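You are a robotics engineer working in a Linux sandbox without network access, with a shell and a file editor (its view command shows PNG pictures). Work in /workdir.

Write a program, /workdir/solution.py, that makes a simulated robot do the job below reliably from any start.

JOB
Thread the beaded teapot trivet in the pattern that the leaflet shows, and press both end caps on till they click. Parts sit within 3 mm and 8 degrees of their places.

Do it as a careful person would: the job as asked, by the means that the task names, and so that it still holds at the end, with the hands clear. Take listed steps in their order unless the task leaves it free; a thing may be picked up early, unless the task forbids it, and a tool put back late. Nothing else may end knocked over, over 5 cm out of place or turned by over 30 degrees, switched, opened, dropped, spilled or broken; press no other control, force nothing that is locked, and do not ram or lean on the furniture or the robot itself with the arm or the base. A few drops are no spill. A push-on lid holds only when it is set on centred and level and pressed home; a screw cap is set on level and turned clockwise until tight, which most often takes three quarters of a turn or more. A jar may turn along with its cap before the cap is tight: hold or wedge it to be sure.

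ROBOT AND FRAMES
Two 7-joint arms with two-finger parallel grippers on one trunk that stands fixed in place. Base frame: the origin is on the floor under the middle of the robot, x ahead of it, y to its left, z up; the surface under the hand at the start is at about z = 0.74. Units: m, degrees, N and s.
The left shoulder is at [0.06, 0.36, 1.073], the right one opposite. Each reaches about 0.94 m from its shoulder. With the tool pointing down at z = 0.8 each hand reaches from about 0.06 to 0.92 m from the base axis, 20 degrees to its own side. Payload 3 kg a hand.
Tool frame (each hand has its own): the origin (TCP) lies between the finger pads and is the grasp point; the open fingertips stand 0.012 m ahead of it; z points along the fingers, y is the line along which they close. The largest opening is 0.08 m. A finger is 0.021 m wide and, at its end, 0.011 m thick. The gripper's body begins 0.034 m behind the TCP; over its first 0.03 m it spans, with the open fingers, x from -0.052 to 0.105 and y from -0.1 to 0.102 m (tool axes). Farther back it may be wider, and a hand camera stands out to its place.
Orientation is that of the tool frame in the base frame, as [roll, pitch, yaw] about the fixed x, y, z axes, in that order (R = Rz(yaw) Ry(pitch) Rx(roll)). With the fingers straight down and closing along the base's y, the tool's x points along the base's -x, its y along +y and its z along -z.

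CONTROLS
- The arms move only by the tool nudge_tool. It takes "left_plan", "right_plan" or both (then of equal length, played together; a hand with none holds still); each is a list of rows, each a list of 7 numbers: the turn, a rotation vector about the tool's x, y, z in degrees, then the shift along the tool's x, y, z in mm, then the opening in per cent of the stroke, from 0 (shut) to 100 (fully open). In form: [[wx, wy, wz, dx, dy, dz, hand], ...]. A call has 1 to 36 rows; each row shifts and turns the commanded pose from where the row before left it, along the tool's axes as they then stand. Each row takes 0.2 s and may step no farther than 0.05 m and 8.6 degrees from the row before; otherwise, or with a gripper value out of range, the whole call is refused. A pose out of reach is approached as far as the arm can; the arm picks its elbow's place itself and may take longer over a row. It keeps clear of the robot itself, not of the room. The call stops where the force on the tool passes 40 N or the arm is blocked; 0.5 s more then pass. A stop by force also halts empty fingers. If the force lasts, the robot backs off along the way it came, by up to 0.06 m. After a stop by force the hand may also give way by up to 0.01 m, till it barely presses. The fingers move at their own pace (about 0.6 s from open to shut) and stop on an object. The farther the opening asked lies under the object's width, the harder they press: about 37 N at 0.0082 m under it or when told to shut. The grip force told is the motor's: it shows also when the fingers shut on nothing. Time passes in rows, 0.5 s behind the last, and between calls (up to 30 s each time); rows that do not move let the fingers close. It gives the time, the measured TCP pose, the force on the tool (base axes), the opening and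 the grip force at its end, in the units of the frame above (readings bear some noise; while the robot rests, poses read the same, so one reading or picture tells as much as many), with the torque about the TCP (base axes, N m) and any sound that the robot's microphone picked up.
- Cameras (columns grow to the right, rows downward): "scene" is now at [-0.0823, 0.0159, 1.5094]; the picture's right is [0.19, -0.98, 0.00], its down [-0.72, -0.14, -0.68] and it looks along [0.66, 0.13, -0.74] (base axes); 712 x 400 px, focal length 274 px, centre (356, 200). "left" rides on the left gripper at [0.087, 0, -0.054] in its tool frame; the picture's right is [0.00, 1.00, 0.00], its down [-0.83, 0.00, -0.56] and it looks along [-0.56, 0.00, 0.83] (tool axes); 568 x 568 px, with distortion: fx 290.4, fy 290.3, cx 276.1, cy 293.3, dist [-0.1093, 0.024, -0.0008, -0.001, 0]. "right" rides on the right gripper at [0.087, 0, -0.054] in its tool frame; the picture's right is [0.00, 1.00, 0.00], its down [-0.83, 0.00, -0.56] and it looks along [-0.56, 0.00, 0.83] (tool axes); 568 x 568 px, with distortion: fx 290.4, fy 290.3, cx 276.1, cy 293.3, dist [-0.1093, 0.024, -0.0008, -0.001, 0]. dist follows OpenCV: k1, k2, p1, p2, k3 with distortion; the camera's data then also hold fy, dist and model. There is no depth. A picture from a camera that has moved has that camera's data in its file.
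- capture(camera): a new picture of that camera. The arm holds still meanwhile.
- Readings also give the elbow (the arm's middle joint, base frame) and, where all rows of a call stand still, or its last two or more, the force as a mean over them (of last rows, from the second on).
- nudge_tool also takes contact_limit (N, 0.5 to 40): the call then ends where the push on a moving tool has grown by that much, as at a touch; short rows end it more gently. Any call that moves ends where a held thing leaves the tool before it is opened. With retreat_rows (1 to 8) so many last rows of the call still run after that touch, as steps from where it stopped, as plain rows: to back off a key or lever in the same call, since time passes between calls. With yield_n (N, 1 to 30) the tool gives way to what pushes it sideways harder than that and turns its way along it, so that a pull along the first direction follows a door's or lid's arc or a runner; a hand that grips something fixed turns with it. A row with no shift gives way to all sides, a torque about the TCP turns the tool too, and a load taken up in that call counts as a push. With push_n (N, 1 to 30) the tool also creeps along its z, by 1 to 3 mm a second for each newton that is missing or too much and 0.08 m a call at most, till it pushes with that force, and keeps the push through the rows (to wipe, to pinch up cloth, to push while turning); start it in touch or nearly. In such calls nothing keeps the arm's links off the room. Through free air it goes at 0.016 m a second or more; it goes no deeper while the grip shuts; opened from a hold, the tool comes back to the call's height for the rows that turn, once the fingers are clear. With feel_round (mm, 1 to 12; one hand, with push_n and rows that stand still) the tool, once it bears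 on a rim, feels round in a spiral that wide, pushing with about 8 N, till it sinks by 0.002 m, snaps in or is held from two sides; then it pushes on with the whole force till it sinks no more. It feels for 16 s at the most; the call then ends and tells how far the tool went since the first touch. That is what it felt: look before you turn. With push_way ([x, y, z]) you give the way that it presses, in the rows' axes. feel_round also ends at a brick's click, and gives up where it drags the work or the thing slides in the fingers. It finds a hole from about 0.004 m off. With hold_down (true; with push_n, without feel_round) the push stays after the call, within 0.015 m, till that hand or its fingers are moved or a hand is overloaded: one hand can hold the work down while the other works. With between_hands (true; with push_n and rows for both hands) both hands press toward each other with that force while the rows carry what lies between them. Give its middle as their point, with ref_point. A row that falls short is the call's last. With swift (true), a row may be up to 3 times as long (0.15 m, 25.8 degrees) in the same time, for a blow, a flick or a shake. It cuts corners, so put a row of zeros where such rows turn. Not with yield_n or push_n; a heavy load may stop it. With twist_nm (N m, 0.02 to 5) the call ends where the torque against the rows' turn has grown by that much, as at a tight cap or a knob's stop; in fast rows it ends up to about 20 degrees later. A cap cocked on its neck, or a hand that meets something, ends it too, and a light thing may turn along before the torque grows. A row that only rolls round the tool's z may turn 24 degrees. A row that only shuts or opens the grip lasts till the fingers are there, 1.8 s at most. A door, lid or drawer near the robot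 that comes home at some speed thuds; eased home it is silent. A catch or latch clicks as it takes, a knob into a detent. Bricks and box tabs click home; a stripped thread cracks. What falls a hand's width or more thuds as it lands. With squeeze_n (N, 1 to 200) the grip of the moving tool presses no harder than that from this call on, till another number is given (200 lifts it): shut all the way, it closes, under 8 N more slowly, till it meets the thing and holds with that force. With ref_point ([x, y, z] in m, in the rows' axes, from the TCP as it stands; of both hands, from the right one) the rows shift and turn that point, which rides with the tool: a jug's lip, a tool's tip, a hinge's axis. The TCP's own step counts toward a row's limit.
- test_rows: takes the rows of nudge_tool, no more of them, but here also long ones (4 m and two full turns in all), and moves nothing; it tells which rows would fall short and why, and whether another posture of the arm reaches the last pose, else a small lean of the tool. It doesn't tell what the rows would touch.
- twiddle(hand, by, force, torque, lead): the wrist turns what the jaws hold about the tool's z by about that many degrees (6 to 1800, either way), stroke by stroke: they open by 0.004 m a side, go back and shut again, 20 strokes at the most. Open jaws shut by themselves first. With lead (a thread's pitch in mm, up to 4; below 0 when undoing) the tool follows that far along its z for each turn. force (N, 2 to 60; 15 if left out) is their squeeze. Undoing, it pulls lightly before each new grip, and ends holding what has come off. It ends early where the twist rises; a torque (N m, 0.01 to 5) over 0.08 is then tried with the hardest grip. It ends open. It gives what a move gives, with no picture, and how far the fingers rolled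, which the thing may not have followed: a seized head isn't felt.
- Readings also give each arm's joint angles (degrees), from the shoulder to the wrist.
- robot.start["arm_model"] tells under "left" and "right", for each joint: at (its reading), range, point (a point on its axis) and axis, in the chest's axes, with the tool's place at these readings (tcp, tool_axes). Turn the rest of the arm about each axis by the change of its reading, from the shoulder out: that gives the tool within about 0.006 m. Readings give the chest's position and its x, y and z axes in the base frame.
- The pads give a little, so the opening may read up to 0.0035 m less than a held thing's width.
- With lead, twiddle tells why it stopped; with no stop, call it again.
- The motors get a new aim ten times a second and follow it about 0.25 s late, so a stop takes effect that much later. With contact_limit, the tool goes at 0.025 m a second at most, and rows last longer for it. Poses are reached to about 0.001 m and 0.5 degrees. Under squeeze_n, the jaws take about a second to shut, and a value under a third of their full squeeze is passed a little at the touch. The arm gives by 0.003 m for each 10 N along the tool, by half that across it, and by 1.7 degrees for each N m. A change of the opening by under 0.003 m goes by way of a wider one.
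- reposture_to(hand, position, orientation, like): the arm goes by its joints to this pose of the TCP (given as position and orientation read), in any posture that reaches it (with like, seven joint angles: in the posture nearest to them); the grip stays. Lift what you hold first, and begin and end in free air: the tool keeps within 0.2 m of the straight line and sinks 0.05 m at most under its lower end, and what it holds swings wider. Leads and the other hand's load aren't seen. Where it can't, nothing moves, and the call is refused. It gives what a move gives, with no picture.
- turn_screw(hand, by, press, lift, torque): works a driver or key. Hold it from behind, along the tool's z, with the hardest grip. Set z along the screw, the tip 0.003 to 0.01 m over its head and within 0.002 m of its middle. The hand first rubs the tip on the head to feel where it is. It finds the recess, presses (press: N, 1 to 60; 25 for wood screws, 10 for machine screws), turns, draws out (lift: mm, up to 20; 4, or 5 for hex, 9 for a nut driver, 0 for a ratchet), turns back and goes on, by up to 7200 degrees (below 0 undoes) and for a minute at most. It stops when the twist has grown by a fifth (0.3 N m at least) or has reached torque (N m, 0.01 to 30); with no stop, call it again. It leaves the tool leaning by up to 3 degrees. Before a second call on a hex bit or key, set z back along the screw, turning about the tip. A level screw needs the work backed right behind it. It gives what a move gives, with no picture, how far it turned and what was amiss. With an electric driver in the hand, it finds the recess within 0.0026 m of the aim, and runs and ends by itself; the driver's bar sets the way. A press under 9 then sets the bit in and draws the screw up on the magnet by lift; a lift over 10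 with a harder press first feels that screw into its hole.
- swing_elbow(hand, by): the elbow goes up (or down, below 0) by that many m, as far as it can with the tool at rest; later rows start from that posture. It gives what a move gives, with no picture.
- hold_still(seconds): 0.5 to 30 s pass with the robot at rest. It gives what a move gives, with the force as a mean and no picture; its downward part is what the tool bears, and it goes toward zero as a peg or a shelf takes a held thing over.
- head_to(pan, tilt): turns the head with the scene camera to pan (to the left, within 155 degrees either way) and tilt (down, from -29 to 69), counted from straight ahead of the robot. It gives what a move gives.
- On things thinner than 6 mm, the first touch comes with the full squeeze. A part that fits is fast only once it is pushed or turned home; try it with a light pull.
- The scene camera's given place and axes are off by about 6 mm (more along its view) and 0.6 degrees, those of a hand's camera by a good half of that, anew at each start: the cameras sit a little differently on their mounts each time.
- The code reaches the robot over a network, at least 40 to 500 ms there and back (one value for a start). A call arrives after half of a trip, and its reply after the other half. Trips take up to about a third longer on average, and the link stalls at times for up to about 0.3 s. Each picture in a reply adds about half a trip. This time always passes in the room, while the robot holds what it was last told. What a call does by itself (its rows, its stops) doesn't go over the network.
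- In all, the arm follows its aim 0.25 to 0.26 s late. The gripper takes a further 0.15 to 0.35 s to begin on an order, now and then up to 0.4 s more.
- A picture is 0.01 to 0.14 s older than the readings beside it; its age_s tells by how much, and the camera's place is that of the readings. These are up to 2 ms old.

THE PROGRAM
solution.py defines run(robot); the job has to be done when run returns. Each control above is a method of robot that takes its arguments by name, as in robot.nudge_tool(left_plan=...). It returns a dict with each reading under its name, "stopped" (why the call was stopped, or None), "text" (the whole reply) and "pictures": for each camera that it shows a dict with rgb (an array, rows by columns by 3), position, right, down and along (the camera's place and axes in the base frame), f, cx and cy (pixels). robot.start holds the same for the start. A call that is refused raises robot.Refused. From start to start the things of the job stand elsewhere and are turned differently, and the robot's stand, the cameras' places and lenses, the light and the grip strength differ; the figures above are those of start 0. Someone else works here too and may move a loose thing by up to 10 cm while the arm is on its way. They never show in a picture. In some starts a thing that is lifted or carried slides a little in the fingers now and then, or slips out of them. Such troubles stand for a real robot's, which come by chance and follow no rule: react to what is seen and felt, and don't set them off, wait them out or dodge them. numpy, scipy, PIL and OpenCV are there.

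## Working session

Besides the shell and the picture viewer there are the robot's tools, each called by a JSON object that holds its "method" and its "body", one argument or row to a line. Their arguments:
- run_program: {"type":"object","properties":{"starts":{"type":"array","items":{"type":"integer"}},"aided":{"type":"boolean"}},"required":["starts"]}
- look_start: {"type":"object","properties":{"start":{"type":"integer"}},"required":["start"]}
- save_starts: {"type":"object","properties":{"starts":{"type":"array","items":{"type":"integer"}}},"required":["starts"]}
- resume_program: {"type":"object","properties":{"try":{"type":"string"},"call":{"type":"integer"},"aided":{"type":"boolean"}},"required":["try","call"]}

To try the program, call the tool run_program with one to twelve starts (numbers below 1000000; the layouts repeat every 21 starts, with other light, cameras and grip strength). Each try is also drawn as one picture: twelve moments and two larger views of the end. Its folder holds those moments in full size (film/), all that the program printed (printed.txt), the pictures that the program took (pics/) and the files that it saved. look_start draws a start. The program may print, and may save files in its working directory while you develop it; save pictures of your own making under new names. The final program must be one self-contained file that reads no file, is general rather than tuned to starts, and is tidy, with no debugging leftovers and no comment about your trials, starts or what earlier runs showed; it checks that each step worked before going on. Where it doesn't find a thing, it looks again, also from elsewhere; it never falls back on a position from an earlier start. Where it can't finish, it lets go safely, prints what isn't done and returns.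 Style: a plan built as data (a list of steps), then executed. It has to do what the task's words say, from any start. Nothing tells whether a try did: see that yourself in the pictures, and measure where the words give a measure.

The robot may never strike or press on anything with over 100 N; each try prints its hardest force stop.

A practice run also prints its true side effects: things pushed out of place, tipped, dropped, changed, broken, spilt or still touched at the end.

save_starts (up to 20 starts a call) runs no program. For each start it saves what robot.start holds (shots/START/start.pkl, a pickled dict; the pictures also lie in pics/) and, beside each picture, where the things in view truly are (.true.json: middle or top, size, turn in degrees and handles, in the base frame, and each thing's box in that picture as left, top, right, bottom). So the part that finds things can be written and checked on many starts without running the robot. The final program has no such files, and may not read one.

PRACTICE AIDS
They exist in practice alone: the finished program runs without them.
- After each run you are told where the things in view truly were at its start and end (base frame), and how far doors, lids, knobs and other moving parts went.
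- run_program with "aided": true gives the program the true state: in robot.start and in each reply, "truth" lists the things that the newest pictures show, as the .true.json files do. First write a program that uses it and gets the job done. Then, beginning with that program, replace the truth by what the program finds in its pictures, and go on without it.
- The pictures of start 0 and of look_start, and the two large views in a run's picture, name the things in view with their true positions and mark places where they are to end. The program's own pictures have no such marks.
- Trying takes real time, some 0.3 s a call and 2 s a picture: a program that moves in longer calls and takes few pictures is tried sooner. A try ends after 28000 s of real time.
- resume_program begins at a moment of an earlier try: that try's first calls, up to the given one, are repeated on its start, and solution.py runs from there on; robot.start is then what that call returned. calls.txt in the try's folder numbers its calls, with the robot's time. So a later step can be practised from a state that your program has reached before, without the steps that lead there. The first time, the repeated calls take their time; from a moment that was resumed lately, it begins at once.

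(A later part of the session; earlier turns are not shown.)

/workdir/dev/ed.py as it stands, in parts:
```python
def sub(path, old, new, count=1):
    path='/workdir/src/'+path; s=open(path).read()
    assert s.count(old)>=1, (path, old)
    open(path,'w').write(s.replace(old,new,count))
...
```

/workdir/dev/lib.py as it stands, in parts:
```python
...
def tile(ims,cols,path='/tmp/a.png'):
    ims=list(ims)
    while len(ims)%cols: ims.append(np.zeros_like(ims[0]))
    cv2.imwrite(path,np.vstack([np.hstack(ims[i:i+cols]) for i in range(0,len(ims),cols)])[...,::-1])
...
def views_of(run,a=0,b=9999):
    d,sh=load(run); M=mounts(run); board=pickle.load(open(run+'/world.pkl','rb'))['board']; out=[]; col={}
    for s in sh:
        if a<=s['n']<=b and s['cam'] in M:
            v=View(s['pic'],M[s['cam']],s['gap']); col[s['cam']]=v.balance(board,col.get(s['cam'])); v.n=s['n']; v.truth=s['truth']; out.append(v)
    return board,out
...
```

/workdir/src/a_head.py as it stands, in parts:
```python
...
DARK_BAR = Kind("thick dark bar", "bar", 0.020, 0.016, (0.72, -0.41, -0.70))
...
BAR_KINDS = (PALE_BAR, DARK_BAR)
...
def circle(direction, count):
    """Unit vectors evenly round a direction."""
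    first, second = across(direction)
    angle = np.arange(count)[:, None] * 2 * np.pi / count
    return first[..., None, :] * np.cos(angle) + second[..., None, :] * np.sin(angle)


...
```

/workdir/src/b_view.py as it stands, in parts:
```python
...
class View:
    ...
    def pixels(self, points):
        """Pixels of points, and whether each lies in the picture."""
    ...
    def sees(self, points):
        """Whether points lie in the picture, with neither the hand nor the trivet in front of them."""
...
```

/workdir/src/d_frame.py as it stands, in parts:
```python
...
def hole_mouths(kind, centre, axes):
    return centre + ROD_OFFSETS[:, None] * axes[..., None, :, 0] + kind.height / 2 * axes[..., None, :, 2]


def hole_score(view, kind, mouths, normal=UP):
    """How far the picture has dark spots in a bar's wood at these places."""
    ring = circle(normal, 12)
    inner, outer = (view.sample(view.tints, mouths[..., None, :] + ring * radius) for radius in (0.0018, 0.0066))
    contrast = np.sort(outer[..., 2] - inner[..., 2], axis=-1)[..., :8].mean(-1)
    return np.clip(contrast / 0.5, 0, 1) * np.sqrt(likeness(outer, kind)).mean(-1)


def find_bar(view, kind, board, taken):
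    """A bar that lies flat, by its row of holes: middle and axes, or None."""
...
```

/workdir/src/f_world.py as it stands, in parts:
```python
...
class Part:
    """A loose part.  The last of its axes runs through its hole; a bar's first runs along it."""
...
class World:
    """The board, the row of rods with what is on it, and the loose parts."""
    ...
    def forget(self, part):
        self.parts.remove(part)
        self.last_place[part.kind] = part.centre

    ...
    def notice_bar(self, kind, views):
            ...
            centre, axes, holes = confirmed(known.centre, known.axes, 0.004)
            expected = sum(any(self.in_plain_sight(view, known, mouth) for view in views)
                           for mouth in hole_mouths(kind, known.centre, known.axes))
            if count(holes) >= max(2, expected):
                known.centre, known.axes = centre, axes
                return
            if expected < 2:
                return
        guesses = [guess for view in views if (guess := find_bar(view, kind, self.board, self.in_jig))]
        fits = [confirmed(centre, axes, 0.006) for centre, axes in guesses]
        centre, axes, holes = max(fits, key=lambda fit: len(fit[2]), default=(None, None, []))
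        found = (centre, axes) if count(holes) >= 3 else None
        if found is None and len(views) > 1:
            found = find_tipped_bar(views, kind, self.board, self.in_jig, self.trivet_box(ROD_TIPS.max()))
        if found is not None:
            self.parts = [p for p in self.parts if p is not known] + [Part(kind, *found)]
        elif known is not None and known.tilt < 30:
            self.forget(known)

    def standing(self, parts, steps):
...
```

View /workdir/runs/027_start3/film.png

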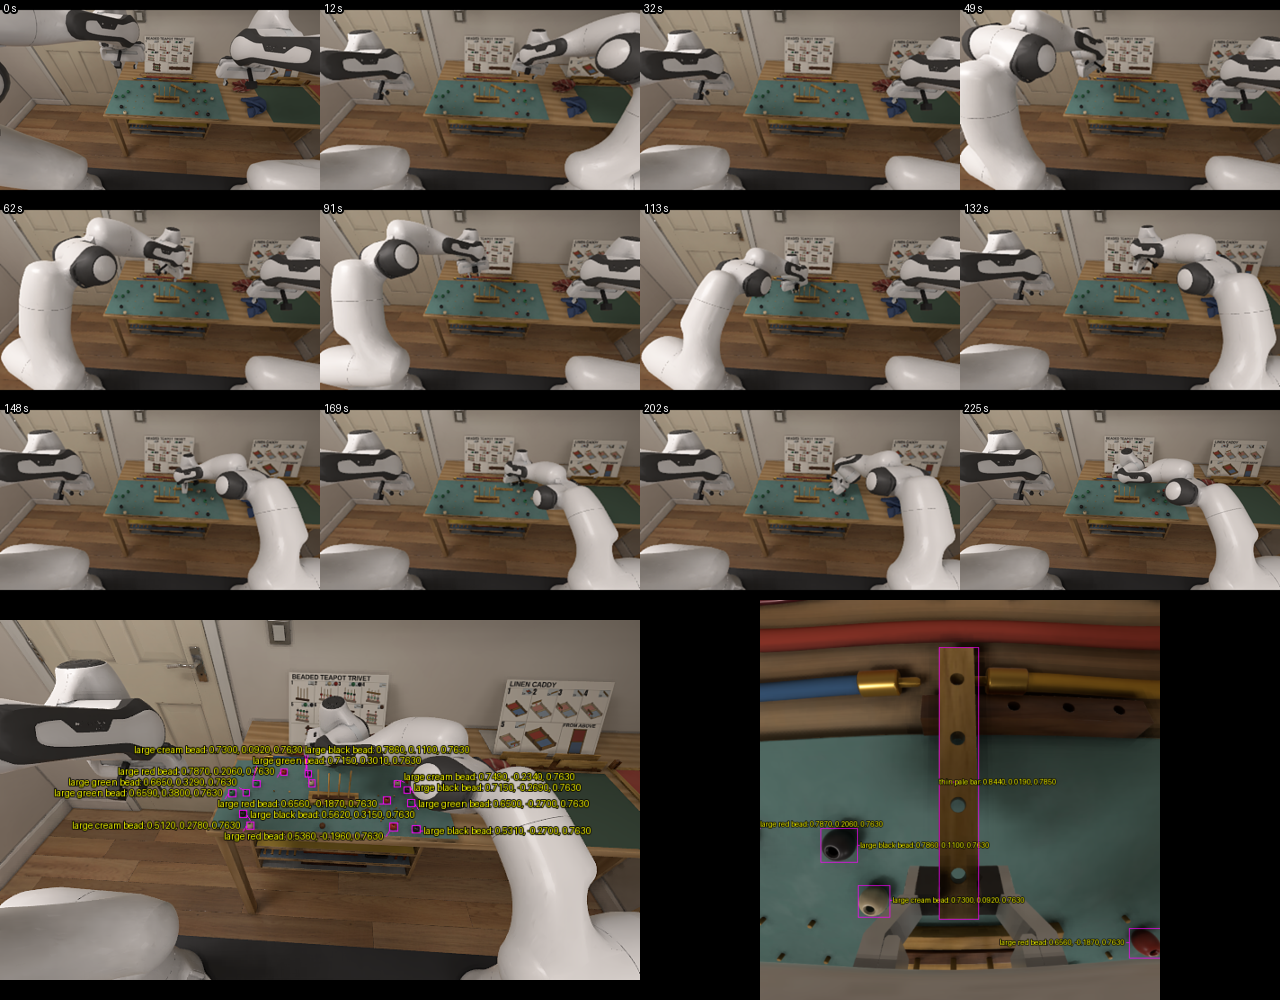

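```bash
cd /workdir && grep -E "^\S+ (pick|spot|TROUBLE|search|rake|push|inspected|WORLD) |bar \[" runs/027_start6/notes.txt | cut -c1-170 | head -32; echo; grep -E "bar \[|search|TROUBLE" runs/027_start3/notes.txt | cut -c1-170 | head; sed -n 1,170p src/d_frame.py
```

```text
[32] WORLD [0.685 0.155] [ 0.6544  0.1554 -0.0019]
[32]     thin pale bar [0.5727 0.2222 0.7569] 3.0 [-0.6647 -0.7471 -0.0003]
[32]     thick dark bar [0.8216 0.2513 0.7596] 3.0 [-0.2154  0.9765 -0.0002]
[32] search end cap
[59] inspected end cap [0.8816 0.0859 0.75  ] [ 0.9208 -0.2979 -0.2517] 104.57615887208073 1.451670923516902
[76] inspected red bead [0.909  0.1802 0.7526] [-0.4659  0.4554  0.7586] 40.65496233645285 4.093893254482449
[81] pick red bead [0.9089 0.1802 0.7526] left [  0.9027   0.1826   0.7638 -19.9719 -24.3734  -0.3649] 0.038400000000000004 2.22 0.06 err [ 0.4516 -0.0658  0.1446]
[84] spot [  0.7754   0.2059   0.7792 -30.      15.      14.    ] 0.28
[95] pick green bead [0.8265 0.0042 0.7629] left [  0.8252   0.0042   0.7674  -1.096  -20.8898   0.0299] 0.038400000000000004 0.36 0.06 err [0.5549 1.0301 0.2173]
[98] spot [  0.7282  -0.0161   0.7694  30.     -22.       0.    ] 0.3
[108] pick thick dark bar [0.8214 0.2513 0.7599] left [  0.8214   0.2513   0.7659 -77.5588   0.       0.    ] 0.03400000711801933 0.0 0.06 err [-1.394   0.7417 -2.7367]
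[111] spot [  0.82     0.2546   0.7689 -90.       0.       0.    ] 0.71
[121] pick thick dark bar [0.821  0.2544 0.76  ] left [  0.821    0.2544   0.766  -89.6331   0.       0.    ] 0.034000000529246795 0.0 0.06 err [-0.8498 -0.2882 -0.2057]
[124] spot [  0.82     0.2553   0.7682 -90.       0.       0.    ] 0.68
[134] pick thick dark bar [0.8193 0.2556 0.76  ] left [  0.8193   0.2556   0.766  -89.8782   0.       0.    ] 0.03399999860100383 0.0 0.06 err [-0.14   -0.1437 -0.4178]
[137] spot [  0.82     0.2552   0.7676 -90.       0.       0.    ] 0.68
[147] pick thick dark bar [0.8199 0.2547 0.7598] left [  0.8199   0.2547   0.7658 -89.9081   0.       0.    ] 0.03399998627786843 0.0 0.06 err [-1.2561 -0.0269  0.0729]
[150] spot [  0.82     0.2545   0.7677 -90.       0.       0.    ] 0.68
[160] pick thick dark bar [0.8202 0.2544 0.76  ] left [  0.8202   0.2544   0.766  -89.9495   0.       0.    ] 0.034000000281319005 0.0 0.06 err [ 0.3407 -1.1732 -0.6995]
[163] spot [  0.82     0.2558   0.77   -90.       0.       0.    ] 0.68
[173] pick thick dark bar [0.8194 0.2563 0.76  ] left [  0.8194   0.2563   0.766  -89.9723   0.       0.    ] 0.033999987117467705 0.0 0.06 err [-0.0032 -0.7131 -0.471 ]
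[176] spot [  0.82     0.2549   0.7694 -90.       0.       0.    ] 0.68
[186] pick thick dark bar [0.8196 0.2547 0.7598] left [  0.8196   0.2547   0.7658 -89.9929   0.       0.    ] 0.033999995285392416 0.0 0.06 err [-0.0956  0.7327  0.1584]
[189] spot [  0.82     0.2539   0.7679 -90.       0.       0.    ] 0.68
[199] pick thick dark bar [0.8201 0.255  0.7599] left [  0.8201   0.255    0.7659 -89.8104   0.       0.    ] 0.03399997599592818 0.0 0.06 err [-0.8457  0.0925 -0.3953]
[202] spot [  0.82     0.2551   0.7681 -90.       0.       0.    ] 0.68
[212] pick thick dark bar [0.8191 0.2545 0.7598] left [  0.8191   0.2545   0.7658 -89.7898   0.       0.    ] 0.03399999575070514 0.0 0.06 err [ 0.0987 -0.5282 -1.7971]
[215] spot [  0.82     0.2551   0.7694 -90.       0.       0.    ] 0.68
[227] pick end cap [0.8817 0.0861 0.7503] left [   0.8748    0.0887    0.7613 -181.6472   21.2482   10.9263] 0.0337 4.36 0.06 err [-0.7537 -0.2333 -0.4453]
[230] spot [  0.5321  -0.0999   0.7716 -90.      44.      14.    ] 2.08
[241] pick thin pale bar [0.5723 0.2225 0.7571] left [   0.5457    0.1926    0.7659 -131.6551    0.        0.    ] 0.03399999138361243 0.0 0.06 err [ 0.0249  0.0899 -0.03
[244] spot [  0.595   -0.0406   0.7695 -90.       0.       0.    ] 0.99

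[32]     thin pale bar [ 0.7812 -0.0901  0.7565] 3.0 [-0.5254 -0.8508  0.0004]
[32]     thick dark bar [ 0.876 -0.027  0.752] 3.0 [0. 1. 0.]
[51] pick thin pale bar [ 0.7811 -0.0904  0.757 ] right [ 0.7811 -0.0904  0.766  58.3187  0.      0.    ] 0.03399999507158766 0.0 0.06 err [ 0.031  -0.2448 -0.0971]
[77] pick thin pale bar [ 0.7749 -0.1182  0.7574] right [  0.7752  -0.1785   0.7696 -89.6649  36.       0.    ] 0.0339999987173696 0.05 0.06 err [-0.1223  0.0999  0.1625]
[80] rake thick dark bar [ 0.9092 -0.0835  0.7497] [0.9132 0.0195 0.749 ] [ 0.9132 -0.284   0.749 ] [  0.7945   0.0195   0.8164 180.      14.       0.    ] 0.850000000000
# ---------------------------------------------------------------- seeing the rods and the bars


def row_way(frame):
    """The direction of the row of rods.  A frame is [x, y, turn] of that row's middle."""
    return np.array([-np.sin(np.radians(frame[2])), np.cos(np.radians(frame[2])), 0.0])


def rod_point(frame, rod, z):
    return np.array([frame[0], frame[1], z]) + ROD_OFFSETS[rod] * row_way(frame)


def fit_frame(views, guess, covered, search):
    """Finds the row of rods within `search` of a guess, from their sides above the heights `covered`."""
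    step = 0.00025
    shifts = np.arange(-1.5 * search - 0.012, 1.5 * search + 0.012, step)
    half = round(ROD_RADIUS / step)
    responses, slopes = [], []
    for view, rod in product(views, range(4)):
        heights = np.arange(ROD_TIPS[rod] - 0.006, max(covered[rod] + 0.002, ROD_TIPS[rod] - 0.07), -0.003)
        points = np.array([rod_point(guess, rod, z) for z in heights]).reshape(-1, 3)
        points = points[view.sees(points) & (np.linalg.norm(points - view.place, axis=1) < 0.3)]
        points = points[unit(view.place - points)[:, 2] < 0.95]
        if len(points):
            sideways = unit(np.cross(points - view.place, UP))
            line = points[:, None] + sideways[:, None] * shifts[:, None]
            colours = cv2.GaussianBlur(view.sample(view.rgb, line), (0, 0), sigmaX=1.5, sigmaY=0.6)
            edge = edge_strength(colours, 1.0)
            wood = likeness(view.sample(view.tints, line), ROD) ** 0.3
            responses.append(np.sqrt(np.roll(edge, half, 1) * np.roll(edge, -half, 1)) * wood)
            swing = np.radians(np.cross(UP, ROD_OFFSETS[rod] * row_way(guess)))
            slopes.append(np.column_stack([sideways[:, :2], sideways @ swing]))
    if not responses:
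        return None
    responses, slopes = np.concatenate(responses), np.concatenate(slopes)
    index = np.arange(len(slopes))
    moves = np.arange(-search, search + 1e-6, 0.001)
    trials = np.array(list(product(moves, moves, np.arange(-4.0, 4.1))))
    columns = np.round((trials @ slopes.T - shifts[0]) / step).astype(int).clip(0, len(shifts) - 1)
    fit = trials[np.sqrt(responses)[index, columns].mean(1).argmax()]
    near = responses ** 2 * (np.abs(shifts - (slopes @ fit)[:, None]) < 0.0015)
    strength = np.sqrt(near.max(1))
    near = np.maximum(near - 0.5 * near.max(1, keepdims=True), 0) + 1e-12
    found = near @ shifts / near.sum(1)
    for _ in range(6):
        weight = np.minimum(strength / 3, 1) / (1 + ((found - slopes @ fit) / 0.0004) ** 2)
        hold = np.diag([0.3, 0.3, 0.0003])
        fit = np.linalg.lstsq(np.vstack([slopes * weight[:, None], hold]), np.r_[found * weight, 0, 0, 0], rcond=None)[0]
    note('frame', guess + fit, len(weight), np.mean(weight > 0.5), np.median(np.abs(found - slopes @ fit)))
    return guess + fit if np.mean(weight > 0.5) > 0.35 and np.sum(weight > 0.5) > 20 else None


def bar_axes(way, normal=UP):
    """A bar's own axes: along its length, across it, and through its holes."""
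    side = unit(np.cross(normal, way))
    return np.column_stack([way, side, np.cross(way, side)])


def hole_mouths(kind, centre, axes):
    return centre + ROD_OFFSETS[:, None] * axes[..., None, :, 0] + kind.height / 2 * axes[..., None, :, 2]


def hole_score(view, kind, mouths, normal=UP):
    """How far the picture has dark spots in a bar's wood at these places."""
    ring = circle(normal, 12)
    inner, outer = (view.sample(view.tints, mouths[..., None, :] + ring * radius) for radius in (0.0018, 0.0066))
    contrast = np.sort(outer[..., 2] - inner[..., 2], axis=-1)[..., :8].mean(-1)
    return np.clip(contrast / 0.5, 0, 1) * np.sqrt(likeness(outer, kind)).mean(-1)


def find_bar(view, kind, board, taken):
    """A bar that lies flat, by its row of holes: middle and axes, or None."""
    grid = search_grid(view, board, 0.0015, reach=0.36)
    grid[:, 2] = BOARD_Z + kind.height
    places = grid[view.sample(cv2.GaussianBlur(likeness(view.tints, kind), (0, 0), 4), grid) > 0.15]
    places = places[view.sees(places) & ~taken(places)]
    holes = np.array(list(islice(peaks(places, hole_score(view, kind, places), 0.2, 0.012), 20)))
    best, least = None, 2.9
    for first, second in combinations(holes, 2):
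        span = np.linalg.norm(second - first)
        for apart in (1, 2, 3):
            if abs(span / (apart * 0.036) - 1) > 0.12:
                continue
            pitch = (second - first) / apart
            for before in range(4 - apart):
                mouths = first + (np.arange(4)[:, None] - before) * pitch
                hit = np.linalg.norm(mouths[:, None] - holes, axis=-1).min(1) < 0.004
                body = mouths.mean(0) + np.array([-1.9, -1, 0, 1, 1.9])[:, None] * pitch
                woods = {sort: np.sqrt(likeness(view.sample(view.tints, body), sort)) for sort in BAR_KINDS}
                wood = woods[kind]
                score = hit.sum() + wood.mean() - 0.6 if max(BAR_KINDS, key=lambda sort: woods[sort].mean()) is kind else 0
                if score > least and (hit.all() or wood[[0, -1]].min() > 0.45 and view.sees(body).all()):
                    middle = view.place + (mouths.mean(0) - view.place) * 0.036 / np.linalg.norm(pitch)
                    best, least = (middle - UP * kind.height / 2, bar_axes(unit(pitch))), score
    return best


def find_tipped_bar(views, kind, board, taken, rods_box):
    """A bar that hides its holes, by its colour: on its side, or aslant behind the board.  Middle and axes, or None."""
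    step, edge = 0.002, board[0] + BOARD_HALF[0]
    grid = plane_grid(board - BOARD_HALF - (0.0, 0.08), board + BOARD_HALF + (0.022, 0.0), BOARD_Z + 0.010, step)
    wood = np.zeros(grid.shape[:2], np.float32)
    for view in views:
        near = (unit(view.place - grid)[..., 2] > 0.7) & ~taken(grid)
        near[near] = view.sees(grid[near]) & ~crosses_box(view.place, grid[near], rods_box)
        wood[near] = np.maximum(wood[near], likeness(view.sample(view.tints, grid[near]), kind))
    offsets, fits = plane_grid((-0.1, -0.1), (0.101, 0.101), 0.0, step), []
    for way in circle(UP, 180)[:90]:
        along, aside = np.abs(offsets @ way) - BAR_LENGTH / 2, np.abs(offsets @ np.cross(UP, way))
        parts = [(along < 0) & (aside < 0.006), (along > 0.004) & (along < 0.024) & (aside < 0.006),
                 (along < 0) & (aside > 0.016) & (aside < 0.022)]
        score = cv2.filter2D(wood, -1, sum(k * part / part.sum() for k, part in zip((1, -0.5, -0.5), parts)),
                             borderType=cv2.BORDER_CONSTANT)
        fits.append((score.max(), grid.reshape(-1, 3)[score.argmax()], way))
    score, centre, way = max(fits, key=lambda fit: fit[0])
    note('tipped', kind.name, score, centre, way)
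    if score < 0.4:
        return None
    if centre[0] < edge:
        return centre, bar_axes(way, np.cross(way, UP))
    return np.array([edge + 0.011, centre[1], BOARD_Z]), bar_axes(np.array([0.0, 1.0, 0.0]), unit([1, 0, 0.9]))


def sight_holes(view, kind, centre, axes, slack=0.003):
    """The holes of a bar that show near where they are thought to be: [(hole's number, line of sight)]."""
    found = []
    for number, mouth in enumerate(hole_mouths(kind, centre, axes)):
        rim = mouth + circle(axes[:, 2], 8) * 0.005
        if view.sees(rim).all() and unit(view.place - mouth) @ axes[:, 2] > 0.33:
            steps = np.arange(-slack, slack + 1e-6, 0.001)
            near = mouth + np.array(list(product(steps, steps))) @ axes[:, :2].T
            score = hole_score(view, kind, near, axes[:, 2])
            weight = np.maximum(score - 0.9 * score.max(), 0) + 1e-9
            middle, radius, support = fit_circle(view, weight @ near / weight.sum(), axes[:, 2], HOLE_RADIUS, 0.0015, 0.0002)
            if score.max() > 0.15 and support > 0.6 and abs(radius / HOLE_RADIUS - 1) < 0.3:
                found.append((number, view.place, unit(middle - view.place)))
    return found


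def fit_bar(kind, centre, axes, holes, leeway):
    """Moves a bar so that its holes lie on the lines of sight.  `leeway` is how far it may shift and turn."""
    numbers, places, rays = (np.array(column) for column in zip(*holes))

    def moved(values):
        return centre + axes @ values[:3], axes @ Rotation.from_rotvec([0, *values[3:]], degrees=True).as_matrix()

    def misses(values):
        angles = np.cross(unit(hole_mouths(kind, *moved(values * leeway))[numbers] - places), rays)
        return np.concatenate([angles.ravel() / 0.0015, values])

    centre_now, axes_now = moved(least_squares(misses, np.zeros(5), loss="cauchy").x * leeway)
    missed = np.linalg.norm(np.cross(hole_mouths(kind, centre_now, axes_now)[numbers] - places, rays), axis=1)
    return centre_now, axes_now, [hole for hole, miss in zip(holes, missed) if miss < 0.0015]


def bar_end_heights(view, kind, frame, seat):
    """How far each half of a threaded bar is above its seat, by its far edge; None where that is not seen."""
    way, middle = row_way(frame), np.array([frame[0], frame[1], seat])
    back = np.cross(way, UP)
    back *= np.sign(back @ (middle - view.place))
    lifts = np.arange(-0.008, 0.09, 0.0005)
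    heights = []
    for side in (1, -1):
        edge = middle + side * np.linspace(0.025, 0.07, 15)[:, None] * way + (back * kind.width + UP * kind.height) / 2
        points = edge[:, None] + lifts[:, None] * UP
        inside, outside = (likeness(view.sample(view.tints, points + back * k), kind) ** 0.15 for k in (-0.001, 0.001))
        score = np.median((inside - outside) * view.sees(points), axis=0)
        weight = np.maximum(score - 0.8 * score.max(), 0) * (np.abs(lifts - lifts[score.argmax()]) < 0.005)
        heights.append(weight @ lifts / weight.sum() if score.max() > 0.3 else None)
    return heights
```

```bash
cd /workdir && cat dev/lib.py; cat dev/logger.py | head -70
```

```text
import pickle,glob,os,sys,json,time
import numpy as np,cv2
np.set_printoptions(precision=4,suppress=True,linewidth=200)
def note(*a): pass
for _f in sorted(glob.glob('/workdir/src/*.py')):
    exec(compile(open(_f).read(),_f,'exec'))
def load(run):
    run=run if '/' in run else glob.glob('/workdir/runs/'+run+'*')[0] if not os.path.exists('/workdir/runs/'+run) else '/workdir/runs/'+run
    d=pickle.load(open(run+'/log.pkl','rb')); shots=[]; last=d['start']; truth={}
    files=sorted(glob.glob(run+'/pics/*.png'),key=lambda f:int(os.path.basename(f).split("_")[0]))
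    files=files[len(files)-sum(len(e['pics']) for e in d['log']):]
    for e in d['log']:
        if 'left_position' in e['out']: last=e['out']
        for c,p in e['pics'].items():
            p=dict(p); p['rgb']=cv2.imread(files[len(shots)])[...,::-1].copy()
            shots.append(dict(n=e['n'],cam=c,pic=p,gap=last.get(c+'_finger_gap'),truth=e['out'].get('truth') or [],read=last))
    return d,shots
def all_truth(shots):
    out=[]
    for s in shots:
        for t in s['truth']:
            c=t.get('centre')
            if c is not None and not any(o['name']==t['name'] and np.linalg.norm(np.subtract(o['centre'],c))<0.004 for o in out): out.append(t)
    return out
def tile(ims,cols,path='/tmp/a.png'):
    ims=list(ims)
    while len(ims)%cols: ims.append(np.zeros_like(ims[0]))
    cv2.imwrite(path,np.vstack([np.hstack(ims[i:i+cols]) for i in range(0,len(ims),cols)])[...,::-1])
def surveyed(run):
    M=pickle.load(open('/workdir/dev/mounts.pkl','rb'))
    d,sh=load(run); board=find_board([View(p) for p in d['start']['pictures'].values()],0.004)
    vs=[]
    for s in sh:
        v=View(s['pic'],M[run,s['cam']]); v.balance(board); v.arm=s['cam']; vs.append(v)
    return d,sh,find_board(vs,0.002),vs
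class FakeRobot:
    def __init__(s,start): s.start=start
def offline(run):
    W=pickle.load(open('/workdir/dev/worlds.pkl','rb'))[run]
    d=pickle.load(open('/workdir/'+run+'/log.pkl','rb'))
    arms=[Arm(FakeRobot(d['start']),n) for n in ('left','right')]
    w=World(W['board']); w.frame=W['frame']
    K={k.name:k for k in ROUND_KINDS+BAR_KINDS}
    w.parts=[Part(K[n],c,a) for n,c,a,t in W['parts']]
    return w,arms
def in_hand(part,pose):
    A=tool_axes(pose); return Part(part.kind,(part.centre-pose[:3])@A,A.T@part.axes)
import re
def mounts(run):
    M={}
    for l in open(run+'/notes.txt'):
        m=re.match(r'\[\d+\] mount (\w+) \[(.*?)\]',l)
        if m: M[m.group(1)]=np.array(m.group(2).split(),float)/1000
    return M
def views_of(run,a=0,b=9999):
    d,sh=load(run); M=mounts(run); board=pickle.load(open(run+'/world.pkl','rb'))['board']; out=[]; col={}
    for s in sh:
        if a<=s['n']<=b and s['cam'] in M:
            v=View(s['pic'],M[s['cam']],s['gap']); col[s['cam']]=v.balance(board,col.get(s['cam'])); v.n=s['n']; v.truth=s['truth']; out.append(v)
    return board,out
def rectified(v,c,half=0.016,size=320,gain=1.6):
    f,s=across(unit(c-v.place)); g=np.linspace(-half,half,size)
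    return np.clip(v.sample(v.rgb,c+g[None,:,None]*f+g[:,None,None]*s)*gain,0,255).astype(np.uint8).copy()


# ---- development only: records every picture with the true state
import os as _os, pickle as _pickle, traceback as _tb, time as _time
_LOG = []
class _Proxy:
    def __init__(s, r): s._r = r; s.start = r.start; s.Refused = r.Refused; s.n = 0; s.last = r.start
    def __getattr__(s, name):
        f = getattr(s._r, name)
        def call(**kw):
            out = f(**kw); s.n += 1
            pics = out.get('pictures') or {}
            _LOG.append(dict(n=s.n, call=name, kw=kw, out={k: v for k, v in out.items() if k != 'pictures'},
                             pics={c: {k: v for k, v in p.items() if k != 'rgb'} for c, p in pics.items()}))
            return out
        return call
_run = run
_NOTES = open('notes.txt', 'w')
def note(*a):
    with np.printoptions(precision=4, suppress=True, linewidth=200):
        print('[%d]' % _PX.n, *a, file=_NOTES, flush=True)
def note_world(w):
    note('WORLD', w.board, w.frame)
    for p in w.parts: note('   ', p.kind.name, p.centre, round(p.trust, 2), p.axes[:, 0] if p.kind.shape == 'bar' else '')
    if not _os.path.exists("world.pkl"): _pickle.dump(dict(board=w.board, frame=w.frame, parts=[(p.kind.name, p.centre, p.axes, p.trust) for p in w.parts]), open('world.pkl', 'wb'))
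def run(robot):
    global _PX
    _PX = _Proxy(robot)
    t0 = _time.time()
    try:
        _run(_PX)
    except Exception:
        _tb.print_exc(); note(_tb.format_exc())
    finally:
        _pickle.dump(dict(start={k: v for k, v in robot.start.items()}, log=_LOG), open('log.pkl', 'wb'))
        print('calls', _PX.n, 'pics', sum(len(e['pics']) for e in _LOG), 'real s', round(_time.time() - t0), 'cpu', round(_time.process_time()))
```

```bash
cd /workdir && cat > /tmp/t.py <<'EOF'
exec(open('dev/lib.py').read())
board,vs=views_of('runs/027_start3',33,90)
w=World(board); ims=[]
for v in vs:
    v.blockers=[]
    g=find_bar(v,DARK_BAR,board,w.in_jig)
    w.parts=[]; w.notice_bar(DARK_BAR,[v])
    print(v.n,v.place, None if g is None else (g[0],g[1][:,0]), [(p.centre,p.axes[:,0]) for p in w.parts])
    if g is not None:
        im=np.clip(v.rgb*1.5,0,255).astype(np.uint8).copy()
        for m in hole_mouths(DARK_BAR,*g):
            cv2.circle(im,tuple(v.pixels(m)[0].round().astype(int)),7,(0,255,0),1)
        ims.append(im)
tile(ims,min(len(ims),2))
EOF
python3 /tmp/t.py
```

```text
37 [0.792  0.1248 0.9027] None []
46 [0.8163 0.1392 0.8736] None []
51 [ 0.7382 -0.1646  0.8794] (array([ 0.9033, -0.1034,  0.7499]), array([0., 1., 0.])) []
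60 [ 0.7769 -0.2076  0.8831] (array([ 0.9079, -0.0831,  0.7495]), array([0., 1., 0.])) [(array([ 0.9092, -0.0835,  0.7497]), array([-0.0063,  0.9999,  0.0107]))]
64 [ 0.7589 -0.2477  0.8791] None []
73 [ 0.6417 -0.3143  0.8836] None []
77 [ 0.7732 -0.1408  0.9238] None []
83 [0.8644 0.0221 0.9735] (array([ 0.8808, -0.0688,  0.7556]), array([ 0., -1.,  0.])) [(array([ 0.8816, -0.0676,  0.7589]), array([ 0.0087, -0.9976, -0.0683]))]
```

View /tmp/a.png

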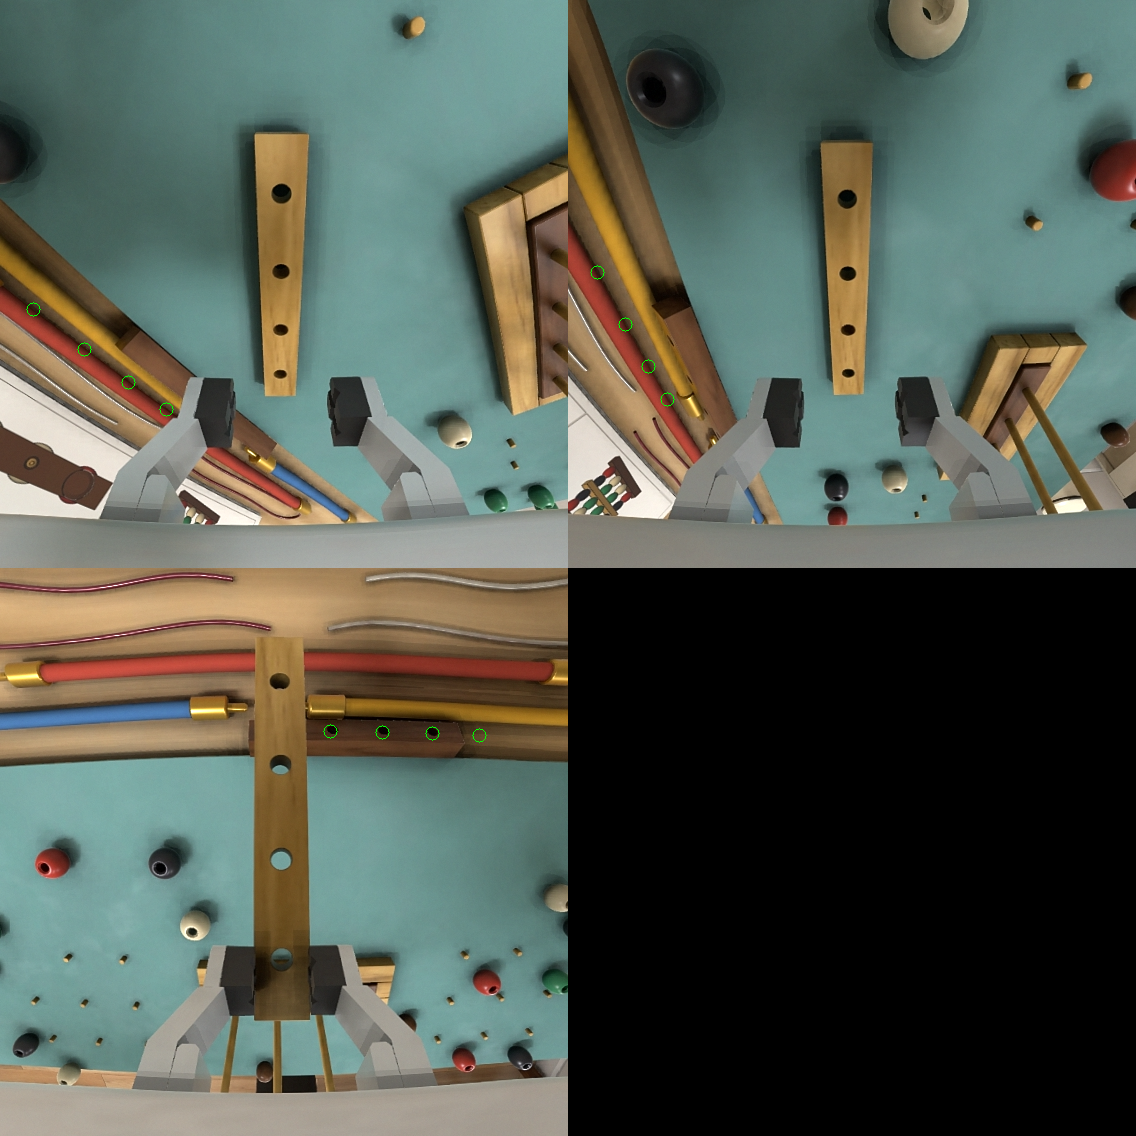

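```bash
cd /workdir && python3 - <<'EOF'
exec(open('dev/ed.py').read())
sub('d_frame.py','''                if score > least and (hit.all() or wood[[0, -1]].min() > 0.45 and view.sees(body).all()):
''','''                if hole_score(view, kind, body[1:-1]).mean() > 0.35 * hole_score(view, kind, mouths[hit]).mean():
                    continue  # a dark line, not a row of holes
                if score > least and (hit.all() or wood[[0, -1]].min() > 0.45 and view.sees(body).all()):
''')
sub('f_world.py','''        guesses = [guess for view in views if (guess := find_bar(view, kind, self.board, self.in_jig))]
''','''        elif known is not None and len(views) == 1:
            return
        guesses = [guess for view in views if (guess := find_bar(view, kind, self.board, self.in_jig))]
''')
sub('f_world.py','''        if found is not None:
            self.parts = [p for p in self.parts if p is not known] + [Part(kind, *found)]
        elif known is not None and known.tilt < 30:
            self.forget(known)
''','''        if known is None:
            self.parts += [Part(kind, *found)] if found else []
        elif found:
            known.centre, known.axes = found
        elif known.tilt < 30:
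            self.forget(known)
''')
EOF
cat > /tmp/t.py <<'EOF'
exec(open('dev/lib.py').read())
import sys
for run in ['027_start3','027_start6','027_start1','025_start21','025_start37']:
    board,vs=views_of('runs/'+run,0,90)
    w=World(board)
    for v in vs:
        v.blockers=[]
        for K in BAR_KINDS:
            g=find_bar(v,K,board,w.in_jig)
            if g is not None:
                m=hole_mouths(K,*g); b=(m[1:]+m[:-1])/2
                print(run,v.n,K.name[:6],g[0].round(3),round(float(hole_score(v,K,b).mean()),2),hole_score(v,K,m).round(2))
EOF
python3 /tmp/t.py
```

```text
027_start3 7 thin p [ 0.782 -0.089  0.757] 0.0 [0.81 0.96 0.97 0.95]
027_start3 9 thin p [ 0.778 -0.091  0.76 ] 0.0 [0.94 0.97 0.95 0.98]
027_start3 11 thin p [ 0.781 -0.089  0.755] 0.0 [0.95 0.97 0.98 0.97]
027_start3 13 thin p [ 0.776 -0.089  0.762] 0.0 [0.94 0.97 0.97 0.93]
027_start3 28 thin p [ 0.78  -0.089  0.757] 0.0 [0.93 0.96 0.98 0.96]
027_start3 30 thin p [ 0.78  -0.09   0.758] 0.01 [0.85 0.85 0.92 0.95]
027_start3 32 thin p [ 0.779 -0.087  0.759] 0.0 [0.96 0.98 0.73 0.12]
027_start3 46 thin p [ 0.782 -0.09   0.756] 0.0 [0.66 0.79 0.87 0.89]
027_start3 51 thin p [ 0.779 -0.093  0.76 ] 0.02 [0.9  0.85 0.97 0.95]
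027_start3 60 thin p [ 0.776 -0.119  0.757] 0.01 [0.93 0.97 0.97 0.85]
027_start3 77 thin p [ 0.776 -0.118  0.757] 0.01 [0.93 0.98 0.98 0.96]
027_start3 83 thick  [ 0.881 -0.069  0.756] 0.0 [0.   0.62 0.63 0.65]
027_start6 13 thin p [0.573 0.227 0.75 ] 0.0 [0.82 0.94 0.96 0.93]
027_start6 20 thick  [0.82  0.253 0.765] 0.0 [0.85 0.86 0.62 0.7 ]
027_start6 22 thick  [0.825 0.249 0.754] 0.0 [0.75 0.64 0.88 0.82]
027_start6 24 thick  [0.828 0.25  0.745] 0.01 [0.46 0.97 0.97 0.35]
027_start6 26 thin p [0.573 0.222 0.749] 0.0 [0.87 0.94 0.96 0.92]
027_start6 28 thin p [0.573 0.221 0.765] 0.0 [0.8  0.89 0.93 0.83]
027_start6 28 thick  [0.822 0.253 0.756] 0.01 [0.77 0.92 0.96 0.9 ]
027_start6 30 thin p [0.573 0.218 0.761] 0.01 [0.48 0.62 0.83 0.83]
027_start6 32 thin p [0.56  0.223 0.732] 0.0 [0.   0.81 0.87 0.35]
027_start6 36 thick  [0.822 0.25  0.755] 0.0 [0.96 0.98 0.9  0.75]
027_start6 38 thin p [0.572 0.223 0.754] 0.01 [0.6  0.83 0.86 0.8 ]
027_start6 38 thick  [0.82  0.254 0.77 ] 0.01 [0.04 0.85 0.95 0.95]
027_start6 40 thin p [0.575 0.225 0.758] 0.0 [0.9  0.94 0.93 0.76]
027_start6 90 thick  [0.828 0.253 0.75 ] 0.0 [0.65 0.96 0.97 0.24]
027_start1 12 thick  [0.834 0.228 0.744] 0.01 [0.82 0.86 0.87 0.  ]
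027_start1 21 thick  [0.826 0.211 0.756] 0.0 [0.79 0.6  0.86 0.9 ]
027_start1 23 thick  [0.823 0.214 0.763] 0.0 [0.74 0.32 0.56 0.79]
027_start1 25 thin p [0.91  0.166 0.752] 0.0 [0.96 0.97 0.98 0.98]
027_start1 25 thick  [0.825 0.214 0.758] 0.01 [0.95 0.98 0.84 0.95]
027_start1 27 thick  [0.826 0.215 0.757] 0.0 [0.92 0.92 0.96 0.96]
027_start1 29 thick  [0.829 0.214 0.751] 0.0 [0.91 0.97 0.96 0.97]
027_start1 31 thick  [0.829 0.217 0.752] 0.0 [0.85 0.96 0.97 0.89]
027_start1 86 thin p [0.912 0.168 0.754] 0.0 [0.92 0.96 0.97 0.85]
027_start1 86 thick  [0.828 0.215 0.754] 0.01 [0.92 0.95 0.97 0.95]
025_start21 12 thin p [0.704 0.182 0.757] 0.0 [0.93 0.97 0.98 0.92]
025_start21 14 thin p [0.699 0.182 0.762] 0.0 [0.94 0.96 0.94 0.94]
025_start21 17 thick  [0.777 0.448 0.749] 0.0 [0.78 0.93 0.97 0.96]
025_start21 19 thick  [0.776 0.445 0.75 ] 0.0 [0.89 0.95 0.97 0.94]
025_start21 21 thick  [0.773 0.447 0.754] 0.0 [0.76 0.84 0.91 0.79]
025_start21 23 thick  [0.773 0.446 0.758] 0.0 [0.91 0.94 0.88 0.75]
025_start21 25 thin p [0.705 0.187 0.762] 0.02 [0.95 0.96 0.99 0.96]
025_start21 27 thin p [0.704 0.184 0.757] 0.01 [0.93 0.98 0.88 0.66]
025_start21 29 thin p [0.705 0.184 0.753] 0.0 [0.96 0.91 0.98 0.96]
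025_start21 31 thin p [0.704 0.184 0.757] 0.0 [0.94 0.94 0.98 0.93]
025_start21 33 thin p [0.705 0.184 0.752] 0.0 [0.96 0.98 0.98 0.91]
025_start21 60 thin p [0.704 0.181 0.759] 0.0 [0.64 0.74 0.84 0.85]
025_start21 80 thin p [0.705 0.182 0.754] 0.0 [0.91 0.87 0.97 0.96]
025_start21 89 thin p [0.597 0.262 0.752] 0.0 [0.79 0.91 0.92 0.8 ]
025_start37 7 thin p [ 0.703 -0.007  0.761] 0.0 [0.76 0.85 0.95 0.87]
025_start37 9 thin p [ 0.702 -0.004  0.757] 0.0 [0.94 0.98 0.99 0.95]
025_start37 11 thin p [ 0.702 -0.004  0.757] 0.0 [0.94 0.98 0.98 0.93]
025_start37 11 thick  [0.766 0.064 0.746] 0.01 [0.86 0.98 0.97 0.02]
025_start37 13 thin p [ 0.703 -0.002  0.756] 0.0 [0.97 0.97 0.98 0.92]
025_start37 24 thick  [0.758 0.054 0.76 ] 0.01 [0.91 0.89 0.78 0.98]
025_start37 26 thin p [ 0.71  -0.012  0.744] 0.01 [0.96 0.97 0.69 0.1 ]
025_start37 26 thick  [0.762 0.055 0.755] 0.0 [0.59 0.89 0.96 0.93]
025_start37 28 thin p [ 0.708 -0.01   0.744] 0.01 [0.95 0.96 0.74 0.12]
025_start37 28 thick  [0.761 0.055 0.755] 0.0 [0.77 0.88 0.97 0.78]
025_start37 30 thin p [ 0.706 -0.004  0.751] 0.0 [0.9  0.93 0.96 0.93]
025_start37 30 thick  [0.767 0.057 0.75 ] 0.01 [0.82 0.92 0.95 0.9 ]
025_start37 32 thin p [ 0.703 -0.001  0.761] 0.0 [0.97 0.96 0.97 0.83]
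025_start37 41 thin p [ 0.703 -0.002  0.757] 0.01 [0.31 0.66 0.73 0.76]
025_start37 76 thin p [0.694 0.058 0.75 ] 0.0 [0.89 0.97 0.95 0.9 ]
025_start37 76 thick  [0.762 0.06  0.755] 0.0 [0.64 0.55 0.32 0.72]
025_start37 83 thin p [0.694 0.051 0.759] 0.0 [0.86 0.97 0.98 0.84]
025_start37 83 thick  [0.76  0.048 0.755] 0.0 [0.76 0.94 0.94 0.93]
025_start37 88 thin p [0.693 0.049 0.757] 0.02 [0.95 0.97 0.97 0.87]
025_start37 88 thick  [0.759 0.049 0.755] 0.01 [0.68 0.93 0.94 0.74]
```

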